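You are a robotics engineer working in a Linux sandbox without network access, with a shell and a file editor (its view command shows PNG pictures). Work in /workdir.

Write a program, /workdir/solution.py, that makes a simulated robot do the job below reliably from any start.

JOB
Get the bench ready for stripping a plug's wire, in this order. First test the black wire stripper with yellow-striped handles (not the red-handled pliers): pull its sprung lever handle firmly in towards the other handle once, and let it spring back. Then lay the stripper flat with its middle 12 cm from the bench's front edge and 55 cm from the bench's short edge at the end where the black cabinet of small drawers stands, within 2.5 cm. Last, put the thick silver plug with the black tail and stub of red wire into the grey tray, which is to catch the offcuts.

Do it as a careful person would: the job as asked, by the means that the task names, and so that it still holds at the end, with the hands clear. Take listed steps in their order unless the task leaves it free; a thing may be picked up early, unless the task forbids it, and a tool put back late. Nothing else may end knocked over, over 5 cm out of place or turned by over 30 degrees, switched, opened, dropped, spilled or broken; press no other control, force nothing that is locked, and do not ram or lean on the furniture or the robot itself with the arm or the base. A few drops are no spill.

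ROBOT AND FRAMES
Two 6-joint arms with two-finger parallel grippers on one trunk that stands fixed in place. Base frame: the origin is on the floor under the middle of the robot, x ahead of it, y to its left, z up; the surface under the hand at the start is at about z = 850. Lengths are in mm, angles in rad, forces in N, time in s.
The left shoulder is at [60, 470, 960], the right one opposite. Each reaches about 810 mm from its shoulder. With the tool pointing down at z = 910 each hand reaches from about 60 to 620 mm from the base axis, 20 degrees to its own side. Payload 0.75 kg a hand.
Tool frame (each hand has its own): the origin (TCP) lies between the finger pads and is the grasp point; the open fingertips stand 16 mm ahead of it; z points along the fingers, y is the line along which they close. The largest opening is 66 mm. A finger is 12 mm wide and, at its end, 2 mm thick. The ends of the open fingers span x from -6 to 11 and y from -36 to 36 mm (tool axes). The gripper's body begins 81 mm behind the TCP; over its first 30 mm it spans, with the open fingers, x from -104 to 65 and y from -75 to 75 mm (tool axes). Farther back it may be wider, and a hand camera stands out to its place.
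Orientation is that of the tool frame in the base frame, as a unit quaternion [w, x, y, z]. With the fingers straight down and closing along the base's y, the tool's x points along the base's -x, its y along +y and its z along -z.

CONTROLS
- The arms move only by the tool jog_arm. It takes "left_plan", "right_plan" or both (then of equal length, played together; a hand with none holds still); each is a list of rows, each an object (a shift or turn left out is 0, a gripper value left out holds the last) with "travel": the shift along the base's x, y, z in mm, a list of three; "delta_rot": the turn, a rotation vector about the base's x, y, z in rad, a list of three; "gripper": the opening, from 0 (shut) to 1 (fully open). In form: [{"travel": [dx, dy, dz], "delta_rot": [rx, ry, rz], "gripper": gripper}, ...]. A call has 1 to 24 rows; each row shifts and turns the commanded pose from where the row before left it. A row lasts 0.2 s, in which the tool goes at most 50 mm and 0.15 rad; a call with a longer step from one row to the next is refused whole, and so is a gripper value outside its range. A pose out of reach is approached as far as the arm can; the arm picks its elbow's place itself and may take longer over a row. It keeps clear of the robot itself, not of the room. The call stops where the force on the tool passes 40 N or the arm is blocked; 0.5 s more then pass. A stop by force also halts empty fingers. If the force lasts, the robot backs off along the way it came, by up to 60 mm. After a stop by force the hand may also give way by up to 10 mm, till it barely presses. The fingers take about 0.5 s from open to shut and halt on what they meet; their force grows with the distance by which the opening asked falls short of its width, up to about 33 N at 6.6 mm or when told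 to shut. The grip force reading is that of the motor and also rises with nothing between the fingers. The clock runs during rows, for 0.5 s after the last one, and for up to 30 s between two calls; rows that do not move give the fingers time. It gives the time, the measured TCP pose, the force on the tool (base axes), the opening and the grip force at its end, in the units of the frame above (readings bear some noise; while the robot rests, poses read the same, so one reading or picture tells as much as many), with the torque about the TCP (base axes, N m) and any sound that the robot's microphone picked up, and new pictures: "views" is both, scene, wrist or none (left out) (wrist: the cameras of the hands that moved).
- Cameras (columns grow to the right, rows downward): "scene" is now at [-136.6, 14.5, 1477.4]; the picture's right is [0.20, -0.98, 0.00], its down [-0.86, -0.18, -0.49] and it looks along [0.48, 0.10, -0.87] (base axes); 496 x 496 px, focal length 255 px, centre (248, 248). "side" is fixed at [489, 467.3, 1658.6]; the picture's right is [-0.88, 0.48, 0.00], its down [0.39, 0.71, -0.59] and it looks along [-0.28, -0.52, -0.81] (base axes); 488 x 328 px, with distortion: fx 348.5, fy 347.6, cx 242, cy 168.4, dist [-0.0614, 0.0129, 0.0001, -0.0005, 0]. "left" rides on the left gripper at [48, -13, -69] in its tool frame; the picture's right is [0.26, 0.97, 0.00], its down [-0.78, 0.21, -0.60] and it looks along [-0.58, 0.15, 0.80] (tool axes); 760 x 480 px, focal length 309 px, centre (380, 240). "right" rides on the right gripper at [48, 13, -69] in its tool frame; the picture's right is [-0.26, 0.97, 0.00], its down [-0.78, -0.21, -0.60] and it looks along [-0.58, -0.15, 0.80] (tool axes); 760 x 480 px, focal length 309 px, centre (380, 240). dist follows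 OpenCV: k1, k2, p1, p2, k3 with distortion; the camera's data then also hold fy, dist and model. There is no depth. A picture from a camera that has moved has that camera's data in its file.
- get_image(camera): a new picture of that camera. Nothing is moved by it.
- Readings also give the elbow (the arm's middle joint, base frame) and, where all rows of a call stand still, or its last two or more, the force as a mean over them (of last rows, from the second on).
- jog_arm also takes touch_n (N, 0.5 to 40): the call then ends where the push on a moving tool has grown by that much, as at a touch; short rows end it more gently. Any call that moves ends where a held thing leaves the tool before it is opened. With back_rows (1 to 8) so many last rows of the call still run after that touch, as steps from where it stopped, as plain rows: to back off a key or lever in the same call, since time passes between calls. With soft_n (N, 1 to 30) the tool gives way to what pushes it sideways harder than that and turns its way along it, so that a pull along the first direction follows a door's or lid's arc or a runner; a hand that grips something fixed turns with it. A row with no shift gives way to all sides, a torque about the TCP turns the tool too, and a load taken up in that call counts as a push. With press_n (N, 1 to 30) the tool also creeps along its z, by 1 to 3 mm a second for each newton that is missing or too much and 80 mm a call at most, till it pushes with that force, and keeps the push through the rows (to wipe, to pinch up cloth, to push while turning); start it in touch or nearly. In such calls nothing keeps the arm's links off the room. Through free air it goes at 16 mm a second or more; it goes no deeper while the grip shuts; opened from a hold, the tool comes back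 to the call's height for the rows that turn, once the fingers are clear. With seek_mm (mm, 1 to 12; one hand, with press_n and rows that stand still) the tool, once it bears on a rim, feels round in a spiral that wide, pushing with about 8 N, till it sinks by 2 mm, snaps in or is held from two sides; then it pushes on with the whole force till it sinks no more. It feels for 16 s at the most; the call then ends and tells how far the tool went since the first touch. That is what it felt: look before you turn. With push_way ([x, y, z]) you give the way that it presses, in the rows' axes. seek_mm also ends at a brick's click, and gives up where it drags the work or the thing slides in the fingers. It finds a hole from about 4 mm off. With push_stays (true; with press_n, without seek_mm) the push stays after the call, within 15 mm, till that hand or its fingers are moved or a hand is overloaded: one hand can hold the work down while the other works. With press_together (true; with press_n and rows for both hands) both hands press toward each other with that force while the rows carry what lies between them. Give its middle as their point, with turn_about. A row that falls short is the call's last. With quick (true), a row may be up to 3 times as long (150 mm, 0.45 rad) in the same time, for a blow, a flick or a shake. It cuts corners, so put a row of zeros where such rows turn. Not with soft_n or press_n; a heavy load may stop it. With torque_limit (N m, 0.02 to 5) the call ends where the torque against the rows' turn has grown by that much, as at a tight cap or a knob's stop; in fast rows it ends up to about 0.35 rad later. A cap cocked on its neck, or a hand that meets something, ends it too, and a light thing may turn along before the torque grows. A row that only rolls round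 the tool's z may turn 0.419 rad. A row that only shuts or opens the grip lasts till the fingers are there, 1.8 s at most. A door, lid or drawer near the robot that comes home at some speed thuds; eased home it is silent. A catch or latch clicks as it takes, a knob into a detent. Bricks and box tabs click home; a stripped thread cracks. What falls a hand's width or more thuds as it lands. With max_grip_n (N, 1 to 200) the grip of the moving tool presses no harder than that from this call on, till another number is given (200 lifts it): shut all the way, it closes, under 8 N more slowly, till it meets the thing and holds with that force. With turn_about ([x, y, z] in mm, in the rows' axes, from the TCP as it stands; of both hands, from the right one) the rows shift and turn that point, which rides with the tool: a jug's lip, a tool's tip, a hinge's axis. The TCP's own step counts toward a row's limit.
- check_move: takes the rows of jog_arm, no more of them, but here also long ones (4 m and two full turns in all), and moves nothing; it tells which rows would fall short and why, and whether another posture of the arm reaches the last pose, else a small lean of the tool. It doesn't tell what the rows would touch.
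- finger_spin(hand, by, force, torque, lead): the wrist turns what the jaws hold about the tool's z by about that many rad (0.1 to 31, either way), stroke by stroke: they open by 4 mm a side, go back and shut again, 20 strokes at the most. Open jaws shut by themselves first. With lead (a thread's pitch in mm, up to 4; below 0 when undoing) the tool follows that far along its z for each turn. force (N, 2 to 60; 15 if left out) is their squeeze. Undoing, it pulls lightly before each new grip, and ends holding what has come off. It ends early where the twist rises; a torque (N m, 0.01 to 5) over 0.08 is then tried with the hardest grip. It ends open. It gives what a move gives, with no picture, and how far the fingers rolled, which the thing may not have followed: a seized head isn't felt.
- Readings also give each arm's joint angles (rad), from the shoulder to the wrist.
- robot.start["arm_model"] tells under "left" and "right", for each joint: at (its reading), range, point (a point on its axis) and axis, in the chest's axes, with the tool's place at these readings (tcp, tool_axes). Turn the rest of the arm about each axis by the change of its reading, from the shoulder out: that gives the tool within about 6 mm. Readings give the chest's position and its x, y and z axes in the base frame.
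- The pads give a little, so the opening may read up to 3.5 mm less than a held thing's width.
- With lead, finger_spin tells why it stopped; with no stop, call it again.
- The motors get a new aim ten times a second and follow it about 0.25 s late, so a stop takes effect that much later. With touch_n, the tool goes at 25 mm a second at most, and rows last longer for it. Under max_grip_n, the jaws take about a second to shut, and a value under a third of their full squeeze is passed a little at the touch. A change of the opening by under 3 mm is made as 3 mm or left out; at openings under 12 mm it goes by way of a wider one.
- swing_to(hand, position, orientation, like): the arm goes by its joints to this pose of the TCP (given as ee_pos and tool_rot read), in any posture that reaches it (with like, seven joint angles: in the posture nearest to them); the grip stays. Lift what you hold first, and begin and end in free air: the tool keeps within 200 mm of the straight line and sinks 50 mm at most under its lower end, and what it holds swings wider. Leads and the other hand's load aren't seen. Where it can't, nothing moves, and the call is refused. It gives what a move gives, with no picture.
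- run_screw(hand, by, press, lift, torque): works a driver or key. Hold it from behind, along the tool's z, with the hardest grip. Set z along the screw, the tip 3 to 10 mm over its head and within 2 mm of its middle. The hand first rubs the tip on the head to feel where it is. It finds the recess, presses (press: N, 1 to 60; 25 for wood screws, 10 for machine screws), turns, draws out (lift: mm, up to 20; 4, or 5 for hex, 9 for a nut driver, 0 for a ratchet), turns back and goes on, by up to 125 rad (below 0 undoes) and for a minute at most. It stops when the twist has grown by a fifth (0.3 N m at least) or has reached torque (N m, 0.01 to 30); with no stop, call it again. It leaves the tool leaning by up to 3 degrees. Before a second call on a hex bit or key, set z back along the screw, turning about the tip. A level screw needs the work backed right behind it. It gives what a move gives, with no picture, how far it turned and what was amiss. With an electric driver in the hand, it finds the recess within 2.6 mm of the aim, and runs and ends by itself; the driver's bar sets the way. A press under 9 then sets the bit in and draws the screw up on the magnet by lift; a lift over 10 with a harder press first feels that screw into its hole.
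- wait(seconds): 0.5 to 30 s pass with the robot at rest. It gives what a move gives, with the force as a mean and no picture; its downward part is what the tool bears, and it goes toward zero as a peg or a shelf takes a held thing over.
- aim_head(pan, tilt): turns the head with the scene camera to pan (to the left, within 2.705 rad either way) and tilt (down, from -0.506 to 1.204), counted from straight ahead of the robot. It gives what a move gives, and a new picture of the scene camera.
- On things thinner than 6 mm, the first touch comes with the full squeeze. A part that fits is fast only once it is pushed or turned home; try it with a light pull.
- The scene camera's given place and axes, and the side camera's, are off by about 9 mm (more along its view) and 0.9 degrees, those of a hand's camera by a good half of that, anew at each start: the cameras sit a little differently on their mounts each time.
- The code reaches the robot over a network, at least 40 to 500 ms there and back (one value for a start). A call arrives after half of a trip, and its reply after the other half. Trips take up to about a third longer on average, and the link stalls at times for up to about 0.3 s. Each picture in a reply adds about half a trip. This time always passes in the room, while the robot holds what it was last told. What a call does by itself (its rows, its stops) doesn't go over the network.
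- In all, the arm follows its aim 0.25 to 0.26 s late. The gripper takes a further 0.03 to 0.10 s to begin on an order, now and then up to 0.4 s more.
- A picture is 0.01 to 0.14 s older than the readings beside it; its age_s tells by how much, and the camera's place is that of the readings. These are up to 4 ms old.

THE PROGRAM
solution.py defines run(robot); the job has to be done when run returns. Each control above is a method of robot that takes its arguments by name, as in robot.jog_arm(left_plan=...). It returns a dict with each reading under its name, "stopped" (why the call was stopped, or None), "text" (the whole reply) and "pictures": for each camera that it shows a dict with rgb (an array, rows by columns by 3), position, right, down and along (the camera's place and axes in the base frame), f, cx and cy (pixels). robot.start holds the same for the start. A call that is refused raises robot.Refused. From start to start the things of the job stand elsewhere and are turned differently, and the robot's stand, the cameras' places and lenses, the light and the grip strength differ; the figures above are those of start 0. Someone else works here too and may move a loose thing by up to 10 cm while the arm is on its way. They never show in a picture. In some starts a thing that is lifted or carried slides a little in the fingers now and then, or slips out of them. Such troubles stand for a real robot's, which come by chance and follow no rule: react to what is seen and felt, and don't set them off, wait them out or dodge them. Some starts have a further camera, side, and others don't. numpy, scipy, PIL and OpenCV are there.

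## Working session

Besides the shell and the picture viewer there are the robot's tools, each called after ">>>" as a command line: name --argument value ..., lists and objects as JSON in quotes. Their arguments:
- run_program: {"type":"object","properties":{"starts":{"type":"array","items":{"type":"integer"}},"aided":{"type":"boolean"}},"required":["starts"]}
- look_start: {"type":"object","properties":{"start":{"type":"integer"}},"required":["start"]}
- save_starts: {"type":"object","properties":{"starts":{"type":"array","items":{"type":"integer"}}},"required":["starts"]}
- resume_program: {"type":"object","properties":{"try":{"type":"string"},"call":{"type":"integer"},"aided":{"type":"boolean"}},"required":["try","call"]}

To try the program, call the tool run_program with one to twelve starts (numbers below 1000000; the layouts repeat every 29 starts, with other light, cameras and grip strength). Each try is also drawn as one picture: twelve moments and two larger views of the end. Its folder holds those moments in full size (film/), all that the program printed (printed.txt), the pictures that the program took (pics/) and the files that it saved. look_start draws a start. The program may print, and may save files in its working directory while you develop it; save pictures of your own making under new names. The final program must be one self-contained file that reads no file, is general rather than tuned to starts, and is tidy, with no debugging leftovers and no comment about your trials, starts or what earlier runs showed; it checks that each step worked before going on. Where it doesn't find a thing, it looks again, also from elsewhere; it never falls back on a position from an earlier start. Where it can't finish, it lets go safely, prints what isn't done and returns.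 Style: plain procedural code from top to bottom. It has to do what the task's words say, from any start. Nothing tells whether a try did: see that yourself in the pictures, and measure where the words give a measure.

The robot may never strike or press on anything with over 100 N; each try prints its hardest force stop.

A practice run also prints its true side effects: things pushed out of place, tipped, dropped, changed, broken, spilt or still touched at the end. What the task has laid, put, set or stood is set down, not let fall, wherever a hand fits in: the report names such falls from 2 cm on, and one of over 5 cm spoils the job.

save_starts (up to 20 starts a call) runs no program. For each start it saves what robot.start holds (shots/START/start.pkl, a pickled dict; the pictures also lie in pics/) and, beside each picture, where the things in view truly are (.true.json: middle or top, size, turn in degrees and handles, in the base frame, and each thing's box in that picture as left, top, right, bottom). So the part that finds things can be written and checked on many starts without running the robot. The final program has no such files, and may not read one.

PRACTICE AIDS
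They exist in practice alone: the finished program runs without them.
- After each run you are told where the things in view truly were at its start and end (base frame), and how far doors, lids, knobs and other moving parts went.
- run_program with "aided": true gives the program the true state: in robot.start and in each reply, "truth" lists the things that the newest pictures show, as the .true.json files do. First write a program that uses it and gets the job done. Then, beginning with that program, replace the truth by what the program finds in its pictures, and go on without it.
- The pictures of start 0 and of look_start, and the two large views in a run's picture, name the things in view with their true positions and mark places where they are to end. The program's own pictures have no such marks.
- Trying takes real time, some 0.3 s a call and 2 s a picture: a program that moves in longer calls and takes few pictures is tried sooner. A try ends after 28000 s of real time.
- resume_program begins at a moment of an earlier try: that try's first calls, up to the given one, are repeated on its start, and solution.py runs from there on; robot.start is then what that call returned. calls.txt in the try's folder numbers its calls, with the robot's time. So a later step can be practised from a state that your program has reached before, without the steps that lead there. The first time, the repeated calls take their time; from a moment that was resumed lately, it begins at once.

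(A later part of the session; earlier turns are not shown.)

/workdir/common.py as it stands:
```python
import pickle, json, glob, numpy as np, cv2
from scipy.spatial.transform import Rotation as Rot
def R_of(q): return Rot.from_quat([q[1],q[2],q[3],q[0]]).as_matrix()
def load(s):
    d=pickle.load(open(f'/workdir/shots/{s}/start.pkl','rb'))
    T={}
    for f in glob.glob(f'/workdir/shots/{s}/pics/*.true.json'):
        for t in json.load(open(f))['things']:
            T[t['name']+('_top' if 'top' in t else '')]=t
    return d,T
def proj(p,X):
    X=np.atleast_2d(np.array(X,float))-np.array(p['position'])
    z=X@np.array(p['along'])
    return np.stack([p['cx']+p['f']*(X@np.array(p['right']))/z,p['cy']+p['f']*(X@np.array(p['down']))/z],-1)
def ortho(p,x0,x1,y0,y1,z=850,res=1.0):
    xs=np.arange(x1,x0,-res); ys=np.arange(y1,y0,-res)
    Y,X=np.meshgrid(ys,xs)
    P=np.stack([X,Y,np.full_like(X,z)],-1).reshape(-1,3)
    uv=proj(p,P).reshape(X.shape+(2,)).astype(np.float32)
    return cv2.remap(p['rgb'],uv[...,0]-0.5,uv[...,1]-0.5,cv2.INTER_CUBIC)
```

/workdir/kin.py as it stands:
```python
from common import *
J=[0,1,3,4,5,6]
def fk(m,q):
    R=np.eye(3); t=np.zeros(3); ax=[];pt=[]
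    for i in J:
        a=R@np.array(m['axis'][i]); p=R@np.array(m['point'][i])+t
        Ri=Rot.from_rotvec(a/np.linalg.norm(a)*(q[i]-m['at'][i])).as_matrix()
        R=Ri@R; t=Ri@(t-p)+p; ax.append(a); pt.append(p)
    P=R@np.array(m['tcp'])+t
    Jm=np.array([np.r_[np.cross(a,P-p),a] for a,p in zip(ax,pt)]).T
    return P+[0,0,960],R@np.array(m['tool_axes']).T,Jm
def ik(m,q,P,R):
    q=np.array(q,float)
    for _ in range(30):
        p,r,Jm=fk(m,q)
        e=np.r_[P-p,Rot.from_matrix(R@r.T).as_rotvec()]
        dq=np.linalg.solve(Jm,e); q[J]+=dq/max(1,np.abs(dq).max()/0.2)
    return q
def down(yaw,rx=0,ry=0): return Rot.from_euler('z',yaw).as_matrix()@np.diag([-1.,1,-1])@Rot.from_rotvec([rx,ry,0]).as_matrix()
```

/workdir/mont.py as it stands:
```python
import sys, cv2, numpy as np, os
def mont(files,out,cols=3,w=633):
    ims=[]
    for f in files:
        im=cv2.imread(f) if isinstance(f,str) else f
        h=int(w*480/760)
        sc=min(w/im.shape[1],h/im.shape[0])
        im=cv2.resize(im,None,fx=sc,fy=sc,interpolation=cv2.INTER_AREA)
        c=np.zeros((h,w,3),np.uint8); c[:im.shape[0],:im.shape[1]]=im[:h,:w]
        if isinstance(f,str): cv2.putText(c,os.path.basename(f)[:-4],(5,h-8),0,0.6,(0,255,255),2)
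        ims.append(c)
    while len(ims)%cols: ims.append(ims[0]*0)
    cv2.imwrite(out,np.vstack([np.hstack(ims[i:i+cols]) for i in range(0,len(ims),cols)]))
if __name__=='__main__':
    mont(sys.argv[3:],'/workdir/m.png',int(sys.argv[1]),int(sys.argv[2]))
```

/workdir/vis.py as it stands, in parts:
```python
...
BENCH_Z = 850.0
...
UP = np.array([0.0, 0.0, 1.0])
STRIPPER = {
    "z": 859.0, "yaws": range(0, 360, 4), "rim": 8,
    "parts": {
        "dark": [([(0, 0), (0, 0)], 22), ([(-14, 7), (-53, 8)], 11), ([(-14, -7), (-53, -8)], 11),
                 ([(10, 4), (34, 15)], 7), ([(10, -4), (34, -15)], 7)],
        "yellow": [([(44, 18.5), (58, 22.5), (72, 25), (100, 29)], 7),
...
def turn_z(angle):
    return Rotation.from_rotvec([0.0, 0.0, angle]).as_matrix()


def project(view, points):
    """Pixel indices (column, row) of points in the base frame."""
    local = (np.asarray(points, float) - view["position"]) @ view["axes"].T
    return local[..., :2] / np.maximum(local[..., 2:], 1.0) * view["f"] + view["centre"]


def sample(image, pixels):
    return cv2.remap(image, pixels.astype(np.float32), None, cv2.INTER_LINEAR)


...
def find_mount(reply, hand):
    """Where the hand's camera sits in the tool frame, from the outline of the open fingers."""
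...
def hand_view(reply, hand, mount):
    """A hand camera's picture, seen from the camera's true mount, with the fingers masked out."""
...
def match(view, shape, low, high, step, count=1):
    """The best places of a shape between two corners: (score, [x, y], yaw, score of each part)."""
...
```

```bash
cd /workdir; cat >> vis.py <<'E'


STRIPE = np.array([(40.6, 18.0), (48, 20.1), (58, 22.6), (72, 25.0), (85, 27.0), (96, 28.6), (102.9, 29.5)])


def stripper_outline():
    """Points round the yellow stripes and the rivet: place, outward direction and the colour that marks them."""
    outline = []
    yellow, white = (0.5, 0.5, -1.0), (0.3, 0.3, 0.3)
    for side in (-1, 1):
        line = np.c_[STRIPE * [1, side], np.linspace(13.5, 12.2, len(STRIPE))]
        along = np.gradient(line, axis=0)
        along /= np.linalg.norm(along, axis=1)[:, None]
        outline += [(line[0], -along[0], yellow), (line[-1], along[-1], yellow)] * 3
        for point, across in zip(line[1:-1], np.cross(along, UP)[1:-1]):
            outline += [(point + 3.3 * way - 0.8 * UP, way, yellow) for way in (across, -across)]
    for angle in np.arange(8) * np.pi / 4:
        way = turn_z(angle)[:, 0]
        outline.append((4.1 * way + 13.8 * UP, way, white))
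    return [np.array(column) for column in zip(*outline)]


def fit_stripper(view, place, yaw):
    """The stripper's pose in all six freedoms (origin under its rivet), and the share of its outline that fits."""
    points, outward, colours = stripper_outline()
    image = cv2.GaussianBlur(np.exp(view["light"]), (0, 0), 0.7)
    pose = lambda x: (x[:3], Rotation.from_rotvec([x[3], x[4], 0]).as_matrix() @ turn_z(x[5]))
    pixels = lambda x, local: project(view, x[:3] + local @ pose(x)[1].T)
    x = np.array([*place, BENCH_Z, 0, 0, yaw])
    for reach in (5.0, 3.0, 2.0, 1.5):
        offsets = np.linspace(-reach, reach, 41)
        lines = pixels(x, points[:, None] + offsets[:, None] * outward[:, None])
        fall = -np.gradient(np.einsum("nsc,nc->ns", sample(image, lines), colours), offsets, axis=1)
        edge = fall.argmax(1)
        good = (fall.max(1) > 8) & (edge > 0) & (edge < 40) & (sample(view["free"], lines).min(1) > 0.99)
        target = lines[np.arange(len(points)), edge]
        tangent = pixels(x, points + np.cross(outward, UP)) - pixels(x, points)
        normal = tangent[:, ::-1] * [1, -1] / np.linalg.norm(tangent, axis=1)[:, None]
        miss = lambda x: np.sum((pixels(x, points) - target) * normal, 1)
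        cost = lambda x: np.r_[np.arcsinh(miss(x)[good] / (0.35 * reach)), (x[2] - BENCH_Z) / 6, x[3:5] / 0.05, (x[:2] - place) / 30, x[5] - yaw]
        x = least_squares(cost, x, x_scale=[1, 1, 1, 0.01, 0.01, 0.01]).x
    return *pose(x), np.mean(good & (np.abs(miss(x)) < 1.5)), miss(x), good, pixels(x, points)
E
cat > t2.py <<'E'
from vis import *
from common import *
import time,sys
np.set_printoptions(precision=1,suppress=True,linewidth=200)
R_=[];tiles=[]
for s in (0,3,8,12):
    L=pickle.load(open(f'runs/005_start{s}/log.pkl','rb'))
    T={t['name']+('_top' if 'top' in t else ''):t for t in L[0][1]['truth']}; tp=np.array(T['wire stripper lever']['pivot'])
    mount,c=find_mount(L[0][1],'left'); print(s,mount,c)
    for i,(t,r) in enumerate(L):
        if t!='Ls' or i in (5,8,9,10,11,14): continue
        t0=time.time(); v=hand_view(r,'left',mount)
        F=match(v,STRIPPER,tp[:2]-110,tp[:2]+110,1.5)[0]
        P,R,q,miss,good,px=fit_stripper(v,F[1],F[2])
        print(i,'%.2f'%F[0],np.r_[F[1]-tp[:2],np.degrees(F[2])],P-[*tp[:2],850],Rot.from_matrix(R).as_euler('zxy',degrees=True),'q %.2f rms %.2f'%(q,miss[good].std()),round(time.time()-t0,1))
        sc=v['f']/np.linalg.norm(v['position']-P)
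        if q>0.7: R_.append(np.where(good,miss/sc,np.nan))
        if i in (1,4,17):
            im=r['pictures']['left']['rgb'][...,::-1].copy(); im[v['free']<.5]//=2; im[v['free']<.5]+=np.uint8([60,0,0])
            for a,g in zip(px,good): cv2.circle(im,tuple(a.round().astype(int)),1,(0,0,255) if g else (255,0,0),-1)
            tiles.append(im)
np.set_printoptions(precision=2);print(np.nanmean(R_,0))
from mont import mont; mont(tiles,'o.png',3,600)
E
python3 t2.py
```

```text
0 [ 42.7 -12.7 -69.2] 0.6103455
1 0.53 [ 14.5 -24.5  84. ] [ 10.2 -17.9   5.6] [82.3  1.1  1.9] q 0.72 rms 0.87 0.7
2 0.52 [ 11.5 -20.   84. ] [  9.8 -17.3   3.1] [84.3 -0.1  1.5] q 0.60 rms 0.92 0.7
3 0.52 [  8.5 -20.   84. ] [ 10.8 -15.    1.4] [85.7 -1.6 -6.5] q 0.60 rms 0.80 0.7
4 0.51 [  8.5 -18.5  84. ] [  4.7 -12.2   4.2] [82.5 -1.8  1. ] q 0.62 rms 1.42 0.7
6 0.52 [ 14.5 -26.   84. ] [ 13.2 -26.2  -5.1] [83.8  1.3 -2.9] q 0.42 rms 0.89 0.7
7 0.52 [ 10. -20.  84.] [  6.3 -13.8   4.5] [82.4 -0.8  1.5] q 0.65 rms 1.03 0.7
12 0.54 [  7. -17.  84.] [  4.1 -16.8  -0.7] [82.1 -1.3 -2.8] q 0.60 rms 1.07 0.7
13 0.50 [ 13.  -21.5  84. ] [ 10.8 -21.4  -4. ] [83.7  1.3 -3.2] q 0.45 rms 1.20 0.7
15 0.50 [ 10. -17.  84.] [  8.8 -15.8   2.2] [84.6 -2.1 -5.4] q 0.68 rms 1.06 0.7
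16 0.51 [  4. -14.  84.] [  1.5 -14.9  -0.9] [83.  -1.1 -1.7] q 0.70 rms 0.91 0.7
17 0.42 [ 8.5 -9.5 88. ] [  1.4 -10.9   1.1] [84.9 -1.8 -1. ] q 0.70 rms 0.96 0.7
18 0.59 [  1.  -15.5  84. ] [ -1.8 -16.5  -3. ] [82.7 -0.5 -2.6] q 0.80 rms 0.73 0.7
3 [ 55.4 -14.3 -72.8] 0.49177653
1 0.65 [-2.  1. 80.] [-4.2  3.7 -1.8] [79.4  4.2  1.5] q 0.85 rms 0.65 0.7
2 0.64 [-0.5  1.  80. ] [-1.6  3.6 -1.7] [79.5  2.5 -0. ] q 0.82 rms 0.85 0.7
3 0.62 [ 1.  1. 80.] [ 0.2  4.  -2. ] [79.9  2.8  1. ] q 0.82 rms 0.74 0.7
4 0.61 [ 2.5  2.5 80. ] [ 1.9  3.4 -2.1] [80.2  1.8 -0.8] q 0.75 rms 0.77 0.7
6 0.63 [-0.5 -0.5 80. ] [-1.   2.6 -1.3] [79.7  2.4  1.3] q 0.85 rms 0.97 0.7
7 0.63 [ 1.   2.5 80. ] [ 0.1  3.8 -2.4] [80.1  3.   0.8] q 0.80 rms 0.98 0.7
12 0.64 [ 1.  4. 80.] [ 2.   6.1 -2.6] [80.6  2.6 -1.4] q 0.82 rms 0.79 0.7
13 0.58 [ 1.  -3.5 80. ] [-0.2  0.6 -0.5] [79.7  1.9  0.5] q 0.82 rms 0.80 0.7
15 0.60 [ 1.   2.5 80. ] [ 0.7  3.7 -3.4] [80.1  2.1 -0.6] q 0.82 rms 0.91 0.7
16 0.68 [-3.5  8.5 76. ] [-0.6  7.1 -6.4] [79.   3.7 -0.3] q 0.95 rms 0.67 0.7
17 0.53 [-2. 10. 76.] [ 2.   7.4 -7.4] [79.4  3.4  0.3] q 0.88 rms 0.64 0.7
18 0.73 [ 1.  7. 80.] [-0.6  8.8 -5.6] [78.3  3.5 -1.5] q 0.90 rms 0.77 0.7
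8 [ 52.4 -16.  -80.9] 0.52765447
1 0.57 [ 1.   8.5 76. ] [-0.2 10.2 -2.3] [75.8  3.  -1.5] q 0.80 rms 0.71 0.7
2 0.55 [ 1.  4. 76.] [ 4.2  6.2 -6.8] [78.1  4.3 -3.2] q 0.68 rms 0.78 0.7
3 0.54 [ 1.   2.5 76. ] [ 3.6  3.9 -5.7] [77.6  2.7 -5.6] q 0.72 rms 0.88 0.7
4 0.53 [ 1.  1. 76.] [ 2.9  3.2 -7.1] [77.4  4.6 -4.9] q 0.75 rms 0.78 0.7
6 0.55 [-2.  4. 76.] [-0.3  5.1 -7.2] [77.4  4.8 -2.4] q 0.75 rms 0.67 0.7
7 0.54 [ 1.   2.5 76. ] [ 3.1  4.6 -7.6] [77.5  5.1 -3.8] q 0.68 rms 1.03 0.7
12 0.56 [ 2.5  2.5 76. ] [ 3.3  3.6 -3.4] [77.6  4.  -0.6] q 0.68 rms 0.79 0.7
13 0.50 [-0.5  4.  76. ] [-3.5  6.2 -4.9] [75.   4.4  0.4] q 0.62 rms 1.11 0.7
15 0.51 [ 2.5  4.  76. ] [ 5.1  3.6 -5.3] [77.3  0.9 -5.8] q 0.70 rms 0.70 0.7
16 0.55 [ 7.  4. 76.] [ 4.6  3.1 -3.1] [75.6  3.4 -2.6] q 0.80 rms 0.83 0.7
17 0.45 [10.   2.5 76. ] [ 6.  -0.1 -0.3] [76.4  1.7 -2.2] q 0.72 rms 0.54 0.7
18 0.65 [ 8.5  5.5 76. ] [ 6.7  4.1 -3.2] [75.7  3.7 -4.4] q 0.82 rms 0.64 0.7
12 [ 47.9  -8.  -69.4] 0.5395636
1 0.64 [-5.   2.5 80. ] [-5.8  4.3 -1.1] [79.5  1.8  0.2] q 0.82 rms 0.73 0.7
2 0.61 [-2.   2.5 80. ] [-1.7  5.5 -1.7] [80.3  2.5 -1.1] q 0.80 rms 0.54 0.7
3 0.61 [-0.5  2.5 80. ] [-3.7  6.6  1. ] [78.2  2.5  4.4] q 0.70 rms 1.18 0.7
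4 0.59 [ 1.   2.5 80. ] [-2.   6.9  0.9] [78.6  2.5  3.5] q 0.57 rms 1.39 0.7
6 0.61 [-0.5  1.  80. ] [-2.9  5.4  1.9] [78.6  1.2  3.4] q 0.78 rms 1.29 0.7
7 0.61 [-0.5  2.5 80. ] [-0.8  5.1 -0.1] [80.1  0.9  0.3] q 0.80 rms 0.80 0.7
12 0.65 [-0.5  4.  80. ] [ 0.2  6.6 -1.1] [80.5  2.2 -1.9] q 0.80 rms 0.78 0.7
13 0.58 [-0.5 -2.  80. ] [-3.9  4.8  1.9] [77.7  1.9  5.6] q 0.75 rms 1.37 0.7
15 0.61 [-0.5  4.  80. ] [-1.   5.7 -2.1] [80.2  1.9  1. ] q 0.82 rms 0.89 0.7
16 0.67 [-2.  7. 80.] [-3.4  7.8 -4.5] [78.9  2.1 -0.4] q 0.90 rms 0.74 0.7
17 0.50 [-5.  14.5 76. ] [-1.7  9.  -6.7] [79.7  3.4  1.9] q 0.85 rms 0.61 0.7
18 0.71 [-2.   8.5 80. ] [-4.9  8.9 -3.8] [78.4  2.9  1.1] q 0.78 rms 0.78 0.7
[ 0.29 -0.03  0.29 -0.03  0.29 -0.03  1.08  0.05  0.02  0.35 -0.37  0.82 -0.2   0.15  0.54 -0.23  0.03  0.25  0.03  0.25  0.03  0.25  0.58  0.41 -0.42  0.66 -0.12  0.81  0.25 -0.23  1.01 -0.28  0.72
 -0.05 -0.51 -0.76 -0.1   0.63  0.8   0.84]
```

View /workdir/o.png

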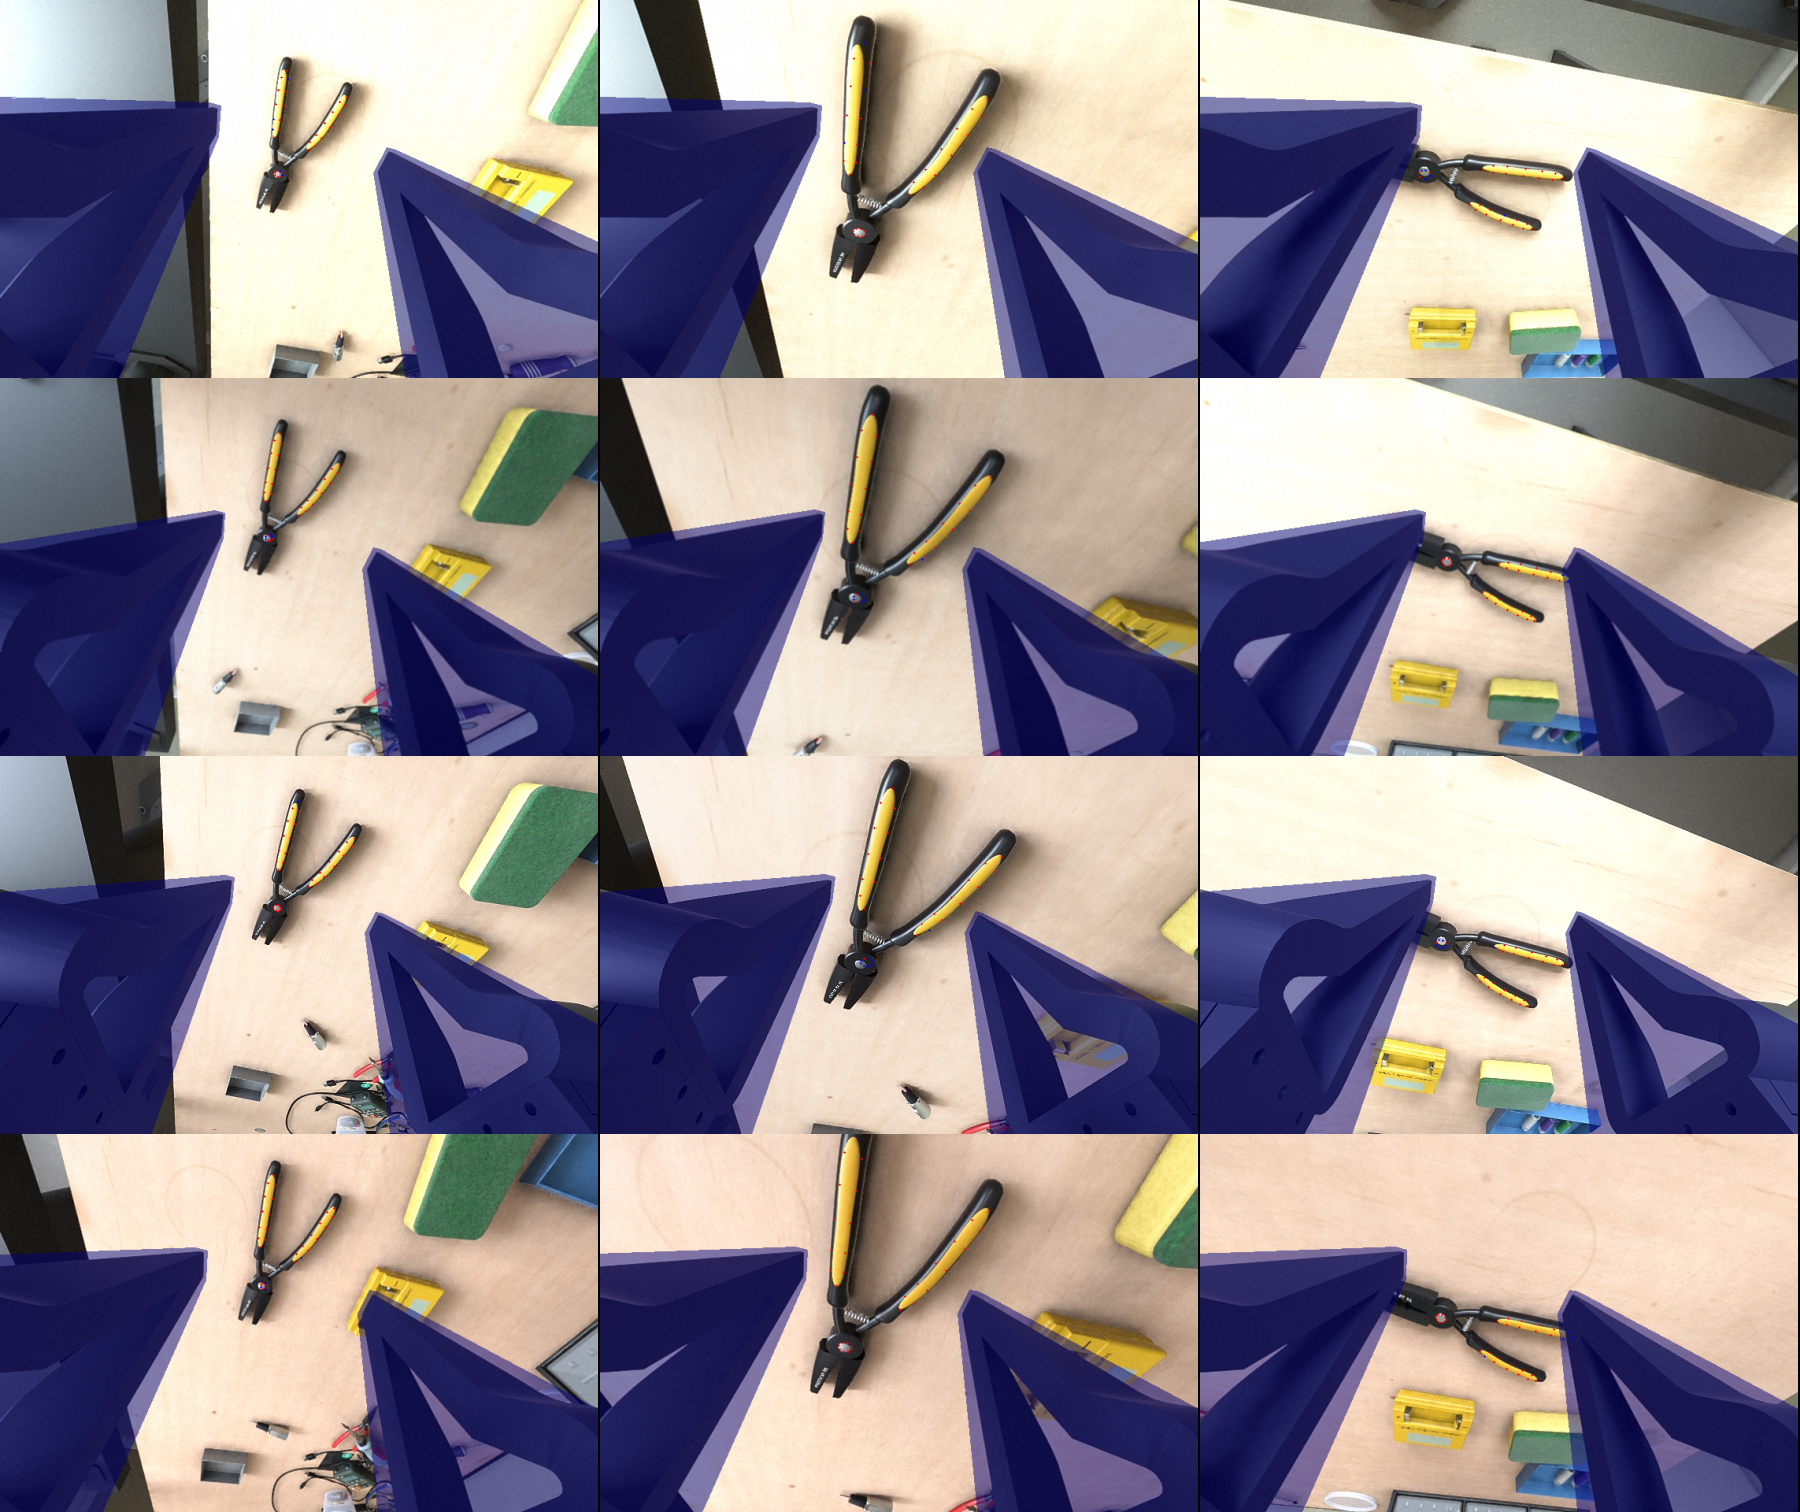

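```bash
cd /workdir; python3 - <<'E'
from common import *
for s in (0,3,8,12):
    L=pickle.load(open(f'runs/005_start{s}/log.pkl','rb'))
    print(s,[[ (t['pivot'][:2]) for t in r.get('truth',[]) if t['name']=='wire stripper lever'] for _,r in L[:5]], {str([t['centre'] for t in r.get('truth',[]) if t['name']=='xlr plug']) for _,r in L})
E
grep -il "someone\|moved" runs/*/printed.txt; cat runs/005_start0/calls.txt | head -5
```

```text
0 [[[302.0, 207.0]], [[302.0, 207.0]], [[302.0, 207.0]], [[302.0, 207.0]], [[302.0, 207.0]]] {'[[473.0, -140.0, 858.0]]'}
3 [[[333.0, 284.0]], [[333.0, 284.0]], [[333.0, 284.0]], [[333.0, 284.0]], [[333.0, 284.0]]] {'[[316.0, -49.0, 858.0]]'}
8 [[[401.0, 236.0]], [[401.0, 236.0]], [[401.0, 236.0]], [[401.0, 236.0]], [[401.0, 236.0]]] {'[[523.0, 8.0, 858.0]]'}
12 [[[454.0, 172.0]], [[454.0, 172.0]], [[454.0, 172.0]], [[454.0, 172.0]], [[454.0, 172.0]]] {'[[519.0, -125.0, 858.0]]'}
1 3.4 s jog_arm
2 5.0 s jog_arm
3 6.7 s jog_arm
4 8.2 s jog_arm
5 9.9 s jog_arm
```

```bash
cd /workdir; cat > t3.py <<'E'
from vis import *
from common import *
from kp import keypoints
from scipy.sparse import lil_matrix
from scipy.ndimage import map_coordinates
np.set_printoptions(precision=2,suppress=True,linewidth=200)
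V=[]
for s in (0,3,8,12):
    L=pickle.load(open(f'runs/005_start{s}/log.pkl','rb'))
    T={t['name']+('_top' if 'top' in t else ''):t for t in L[0][1]['truth']}; tp=np.array(T['wire stripper lever']['pivot'])
    mount,c=find_mount(L[0][1],'left')
    for i,(t,r) in enumerate(L):
        if t!='Ls': continue
        v=hand_view(r,'left',mount); F=match(v,STRIPPER,tp[:2]-40,tp[:2]+40,1.5)[0]; P,R,*_=fit_stripper(v,F[1],F[2])
        e=Rot.from_matrix(R).as_euler('zxy')
        V.append(dict(s=s,i=i,v=v,im=cv2.GaussianBlur(np.exp(v['light']),(0,0),0.7),x=np.r_[P,0,0,e[0]]))
pts,out,col=stripper_outline()
keep=[0,1]+list(range(6,16))+[16,17]+list(range(22,40)); pts,out,col=pts[keep],out[keep],col[keep]; N=len(pts)
def pix(d,x,loc): return project(d['v'],x[:3]+loc@(Rot.from_rotvec([x[3],x[4],0]).as_matrix()@turn_z(x[5])).T)
for reach in (5,3,2,1.5,1.5):
    for d in V:
        off=np.linspace(-reach,reach,61); lines=pix(d,d['x'],pts[:,None]+off[:,None]*out[:,None])
        fall=-np.gradient(cv2.blur(np.einsum('nsc,nc->ns',sample(d['im'],lines),col),(5,1)),off,axis=1); e=fall.argmax(1)
        d['good']=(fall.max(1)>8)&(e>0)&(e<60)&(sample(d['v']['free'],lines).min(1)>.99); d['t']=lines[np.arange(N),e]
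        tg=pix(d,d['x'],pts+np.cross(out,UP))-pix(d,d['x'],pts); d['n']=tg[:,::-1]*[1,-1]/np.linalg.norm(tg,axis=1)[:,None]
    def model(m):
        P=pts+m[:N,None]*out; P[:,2]+=m[N:2*N]; return P
    def res(X):
        P=model(X); o=[]
        for j,d in enumerate(V):
            x=X[2*N+6*j:2*N+6*j+6]
            o.append(np.r_[np.sum((pix(d,x,P)-d['t'])*d['n'],1)*d['good']/0.3,(x[2]-850)/6,x[3:5]/0.05])
        return np.r_[np.ravel(o),X[:N]/3,X[N:2*N]/1.5,(P[-8:,2]-13.8)*5,P[-8:,:2].mean(0)*20]
    X=np.r_[np.zeros(2*N),np.ravel([d['x'] for d in V])]; sp=lil_matrix((len(res(X)),len(X)),dtype=int); sp[:,:2*N]=1
    for j in range(len(V)): sp[j*(N+3):(j+1)*(N+3),2*N+6*j:2*N+6*j+6]=1
    r=least_squares(res,X,jac_sparsity=sp,loss='soft_l1',x_scale=np.r_[np.ones(2*N),np.tile([1,1,1,.01,.01,.01],len(V))],max_nfev=30); X=r.x; pts=model(X)
    for j,d in enumerate(V): d['x']=X[2*N+6*j:2*N+6*j+6]
    f=r.fun[:len(V)*(N+3)].reshape(-1,N+3)[:,:N]*.3; print(reach,np.median(abs(f[f!=0])),np.mean(f!=0))
for k in (0,12):
    print(pts[k:k+2]); a,b=pts[k+2:k+12:2],pts[k+3:k+12:2]; print(np.c_[(a+b)/2,np.linalg.norm(a-b,axis=1)/2,(a-b)[:,2]])
print(pts[-8:])
for d in V:
    if d['i'] in (1,2,3,4,7,16,18): print(d['s'],d['i'],d['x'][:3],np.degrees(d['x'][3:]))
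E
python3 t3.py
```

```text
5 0.30590603323125065 0.9578993055555556
3 0.24600143344014308 0.9817708333333334
2 0.245099262101995 0.9835069444444444
1.5 0.24857309179414472 0.9908854166666666
1.5 0.2646431892256378 0.9904513888888888
[[ 41.33 -18.21  12.55]
 [103.02 -29.52  10.99]]
[[ 47.69 -21.29  12.96   2.31   1.85]
 [ 57.63 -24.42  13.31   2.85   1.39]
 [ 71.6  -27.44  13.32   2.85   1.36]
 [ 84.69 -29.09  13.36   3.1    1.23]
 [ 95.77 -30.22  13.32   3.01   1.57]]
[[ 39.52  17.69  12.7 ]
 [102.14  29.4   10.61]]
[[48.48 18.3  13.76  2.74  0.33]
 [58.5  20.16 13.86  3.07  0.15]
 [72.37 22.76 14.07  2.97  0.53]
 [85.25 25.31 13.83  3.27  1.06]
 [96.19 27.26 14.08  2.95  0.77]]
[[ 3.73  0.   13.97]
 [ 2.51  2.51 12.88]
 [ 0.    3.79 13.04]
 [-2.76  2.76 13.62]
 [-3.65  0.   14.25]
 [-2.53 -2.53 14.25]
 [-0.   -3.84 13.86]
 [ 2.7  -2.7  13.74]]
0 1 [313.06 186.54 854.61] [-3.12 -6.09 83.38]
0 2 [311.25 188.92 854.71] [ -4.35 -11.14  84.38]
0 3 [309.39 191.63 853.77] [-4.21 -9.1  84.6 ]
0 4 [308.06 193.   853.19] [-3.76 -5.58 84.58]
0 7 [311.09 191.4  854.16] [ -4.33 -11.39  84.84]
0 16 [300.03 192.68 855.65] [-2.29  0.07 83.94]
0 18 [298.67 190.4  850.11] [-0.15  0.45 84.43]
3 1 [326.3  287.06 850.22] [ 1.6   2.44 79.08]
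3 2 [328.31 287.71 849.6 ] [ 1.89  2.71 79.08]
3 3 [330.23 287.35 848.53] [ 0.74  0.64 79.08]
3 4 [331.2  287.12 848.55] [ 1.02  2.11 79.26]
3 7 [329.98 286.73 848.23] [ 0.62  0.65 79.19]
3 16 [328.73 290.59 850.28] [-0.39  1.45 78.73]
3 18 [328.04 290.28 854.41] [ 0.17  2.84 78.95]
8 1 [400.62 244.44 844.8 ] [ 2.55 -2.34 76.95]
8 2 [400.23 242.63 846.64] [ 2.33 -1.44 76.55]
8 3 [399.62 240.81 846.35] [ 3.16 -0.72 76.41]
8 4 [398.87 238.62 845.96] [ 2.51 -1.09 76.14]
8 7 [399.66 240.53 846.32] [ 2.4  -1.71 76.47]
8 16 [400.99 238.6  855.09] [ 0.27 -0.23 76.01]
8 18 [405.36 239.13 852.26] [ 1.99 -2.88 76.89]
12 1 [445.42 175.95 850.5 ] [-0.95 -0.13 78.87]
12 2 [448.4  177.08 850.53] [-0.29  0.46 79.17]
12 3 [450.11 177.31 850.3 ] [ 0.21  1.38 79.26]
12 4 [451.46 177.38 850.31] [ 0.44  1.86 79.41]
12 7 [450.02 177.18 850.07] [ 0.11  1.37 79.27]
12 16 [447.22 179.54 850.86] [-0.14  2.6  79.19]
12 18 [445.07 178.68 856.68] [-0.64  5.05 78.82]
```

```bash
cd /workdir; python3 - <<'E'
import re
s=open('vis.py').read()
s=s.replace("STRIPE = np.array([(40.6, 18.0), (48, 20.1), (58, 22.6), (72, 25.0), (85, 27.0), (96, 28.6), (102.9, 29.5)])","STRIPE = np.array([(40.4, 17.8, 12.6), (48, 19.8, 13.4), (58, 22.3, 13.6), (72, 25.1, 13.7), (85, 27.2, 13.6),\n                   (96, 28.7, 13.6), (102.6, 29.5, 11.0)])")
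s=s.replace("line = np.c_[STRIPE * [1, side], np.linspace(13.5, 12.2, len(STRIPE))]\n        along = np.gradient(line, axis=0)","line = STRIPE * [1, side, 1]\n        along = np.gradient(line, axis=0) * [1, 1, 0]")
s=s.replace("point + 3.3 * way - 0.8 * UP","point + 3.0 * way").replace("4.1 * way","3.75 * way").replace("x[3:5] / 0.05","x[3:5] / 0.03")
open('vis.py','w').write(s)
s=open('t2.py').read()
s=s.replace("P-[*tp[:2],850],","P-[*tp[:2],850],P+R@[65,0,13]-[*tp[:2],863]-turn_z(np.radians(78.7))@[65,0,0],").replace("(5,8,9,10,11,14)","(5,6,8,9,10,11,14,15,17)")
open('t2.py','w').write(s)
E
python3 t2.py
```

```text
0 [ 42.7 -12.7 -69.2] 0.6103455
1 0.53 [ 14.5 -24.5  84. ] [ 10.3 -19.5   4.3] [  6.2 -18.7   3.9] [82.5 -0.3  1.1] q 0.80 rms 0.92 0.7
2 0.52 [ 11.5 -20.   84. ] [ 11.2 -17.6   3.6] [  3.5 -16.2   1.9] [85.3 -1.6 -1.6] q 0.68 rms 0.71 0.7
3 0.52 [  8.5 -20.   84. ] [  9.5 -14.9   4.2] [  1.7 -13.2   0.9] [85.3 -3.1 -2.5] q 0.75 rms 1.23 0.7
4 0.51 [  8.5 -18.5  84. ] [  6.4 -18.2  -0.9] [ -0.1 -16.8  -3.4] [83.6 -2.8 -5.7] q 0.62 rms 1.23 0.7
7 0.52 [ 10. -20.  84.] [ 11.  -14.5   2.6] [  2.6 -13.2   2. ] [85.6 -0.8 -2.7] q 0.72 rms 0.90 0.7
12 0.54 [  7. -17.  84.] [  2.7 -14.3   2.7] [ -0.1 -13.5   1.4] [81.8 -0.7  3.3] q 0.72 rms 1.08 0.7
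13 0.50 [ 13.  -21.5  84. ] [ 13.1 -24.3  -5.2] [  5.5 -23.2  -5.2] [85.2 -0.  -1.4] q 0.33 rms 0.86 0.7
16 0.51 [  4. -14.  84.] [  1.  -14.    1.1] [ -5.7 -13.2   1.7] [84.4  0.4 -1.3] q 0.82 rms 1.00 0.7
18 0.59 [  1.  -15.5  84. ] [ -2.6 -16.6  -0.2] [ -7.8 -15.8  -0.4] [83.2 -0.2 -0.6] q 0.72 rms 0.80 0.7
3 [ 55.4 -14.3 -72.8] 0.49177653
1 0.65 [-2.  1. 80.] [-4.2  2.  -0.1] [-4.7  2.1  0.1] [79.4  0.4  1. ] q 0.90 rms 0.52 0.7
2 0.64 [-0.5  1.  80. ] [-2.1  3.5 -0.8] [-2.6  3.2  0.9] [79.6  1.9  2.2] q 0.80 rms 0.94 0.7
3 0.62 [ 1.  1. 80.] [ 0.6  3.3 -0.6] [-0.8  3.5 -0.2] [80.3  0.6  1.8] q 0.80 rms 0.97 0.7
4 0.61 [ 2.5  2.5 80. ] [ 1.4  2.9 -0.5] [-0.1  3.2 -0.7] [80.1 -0.2  0.4] q 0.70 rms 1.03 0.7
7 0.63 [ 1.   2.5 80. ] [-0.3  3.  -1.3] [-1.5  3.  -0.1] [80.   1.2  0.9] q 0.78 rms 0.82 0.7
12 0.64 [ 1.  4. 80.] [ 1.3  6.1 -0.6] [-0.7  6.1  1.1] [80.6  1.7  0.8] q 0.75 rms 1.16 0.7
13 0.58 [ 1.  -3.5 80. ] [-1.  -0.1  0.3] [-1.3 -0.1  0.7] [79.5  0.9  2.7] q 0.70 rms 1.11 0.7
16 0.68 [-3.5  8.5 76. ] [-2.9  7.  -1.7] [-3.1  6.5  0.8] [79.1  2.4  0.6] q 0.95 rms 0.80 0.7
18 0.73 [ 1.  7. 80.] [-1.9  8.1 -1.6] [-1.8  7.4  1.2] [78.5  2.5 -0.6] q 0.95 rms 0.69 0.7
8 [ 52.4 -16.  -80.9] 0.52765447
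1 0.57 [ 1.   8.5 76. ] [ 3.3  8.1 -4.9] [ 3.6  7.4 -2. ] [78.2  2.3 -1.1] q 0.80 rms 0.80 0.7
2 0.55 [ 1.  4. 76.] [ 3.2  5.9 -5.1] [ 3.6  5.  -1.6] [77.7  2.6 -2.5] q 0.78 rms 0.67 0.7
3 0.54 [ 1.   2.5 76. ] [ 2.2  4.3 -3.6] [ 3.   3.5 -1. ] [77.1  1.5 -3.7] q 0.72 rms 0.92 0.7
4 0.53 [ 1.  1. 76.] [ 1.1  2.  -3.5] [ 2.6  1.2 -1.6] [76.8  1.2 -2.2] q 0.80 rms 0.90 0.7
7 0.54 [ 1.   2.5 76. ] [ 2.2  4.  -5.4] [ 3.   2.9 -1.4] [77.4  3.1 -2.5] q 0.80 rms 0.79 0.7
12 0.56 [ 2.5  2.5 76. ] [-0.5  5.8  1.9] [3.5 4.2 4.6] [75.3  2.8  1.1] q 0.75 rms 1.05 0.7
13 0.50 [-0.5  4.  76. ] [-1.2  4.8 -4.8] [ 1.2  3.6 -1.7] [76.6  2.8  0.3] q 0.68 rms 1.40 0.7
16 0.55 [ 7.  4. 76.] [1.2 3.2 3.4] [4.1 1.8 6.5] [76.   2.8 -0.5] q 0.90 rms 0.63 0.7
18 0.65 [ 8.5  5.5 76. ] [3.3 2.4 5.8] [6.5 1.4 7.3] [75.2  0.7 -2.4] q 0.93 rms 0.68 0.7
12 [ 47.9  -8.  -69.4] 0.5395636
1 0.64 [-5.   2.5 80. ] [-5.5  3.8 -0.6] [-6.6  3.9 -0.5] [79.9  0.3  1. ] q 0.85 rms 0.77 0.7
2 0.61 [-2.   2.5 80. ] [-2.2  5.  -2. ] [-3.9  4.9 -0. ] [80.2  1.8  0. ] q 0.80 rms 0.61 0.7
3 0.61 [-0.5  2.5 80. ] [-3.7  6.9  2.8] [-2.   6.7  2.1] [78.   0.2  3.7] q 0.68 rms 1.18 0.7
4 0.59 [ 1.   2.5 80. ] [-0.2  5.8  2.2] [-1.   6.   1.8] [80.   0.2  3. ] q 0.65 rms 1.71 0.7
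7 0.61 [-0.5  2.5 80. ] [ 0.3  5.1 -1.2] [-2.1  5.4 -0.5] [80.8  0.6 -0.2] q 0.78 rms 1.03 0.7
12 0.65 [-0.5  4.  80. ] [0.1 6.4 3.8] [-2.3  7.3  1.6] [80.7 -2.1 -0.8] q 0.80 rms 0.82 0.7
13 0.58 [-0.5 -2.  80. ] [-3.8  5.   2.7] [-1.5  4.5  2.6] [77.7  1.1  5.2] q 0.72 rms 1.15 0.7
16 0.67 [-2.  7. 80.] [-4.6  7.9 -2.4] [-5.   7.4  0.1] [79.3  2.4  1.2] q 1.00 rms 0.71 0.7
18 0.71 [-2.   8.5 80. ] [-5.   8.7 -1.7] [-4.9  8.2  0.8] [78.6  2.2 -0.1] q 0.85 rms 0.76 0.7
[ 0.23 -0.2   0.23 -0.2   0.23 -0.2   0.77 -0.01 -0.26  0.19 -0.37  0.3  -0.17 -0.35  0.46 -0.51  0.05  0.3   0.05  0.3   0.05  0.3   0.6  -0.07 -0.41  0.35 -0.5   0.71 -0.33  0.03  0.65 -0.06  0.66
 -0.44 -0.69 -0.9  -0.08  0.42  0.82  0.58]
```

```bash
cd /workdir; python3 - <<'E'
from vis import *
from common import *
ims=[]
for s in (0,3,8,12):
    L=pickle.load(open(f'runs/005_start{s}/log.pkl','rb'))
    T={t['name']+('_top' if 'top' in t else ''):t for t in L[0][1]['truth']}; tp=np.array(T['wire stripper lever']['pivot'])
    mount,c=find_mount(L[0][1],'left'); r=L[3][1]
    v=hand_view(r,'left',mount); F=match(v,STRIPPER,tp[:2]-40,tp[:2]+40,1.5)[0]; P,R,q,miss,good,px=fit_stripper(v,F[1],F[2])
    im=r['pictures']['left']['rgb']; x0,y0=(px.min(0)-25).astype(int).clip(0); c=im[y0:y0+290,x0:x0+190]
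    c=cv2.resize(c,None,fx=2.5,fy=2.5,interpolation=cv2.INTER_CUBIC).astype(np.float32); y=np.clip((c[...,0]+c[...,1])/2-c[...,2],0,170)*1.5
    o=np.vstack([c,np.dstack([y]*3)]).astype(np.uint8)
    for a in px:
        for k in (0,len(c)): cv2.circle(o,tuple(((a-[x0,y0]+.5)*2.5+[0,k]).astype(int)),2,(255,0,0),-1)
    ims.append(o)
cv2.imwrite('o.png',np.hstack(ims)[...,::-1])
E
```

```text
(no output)
```

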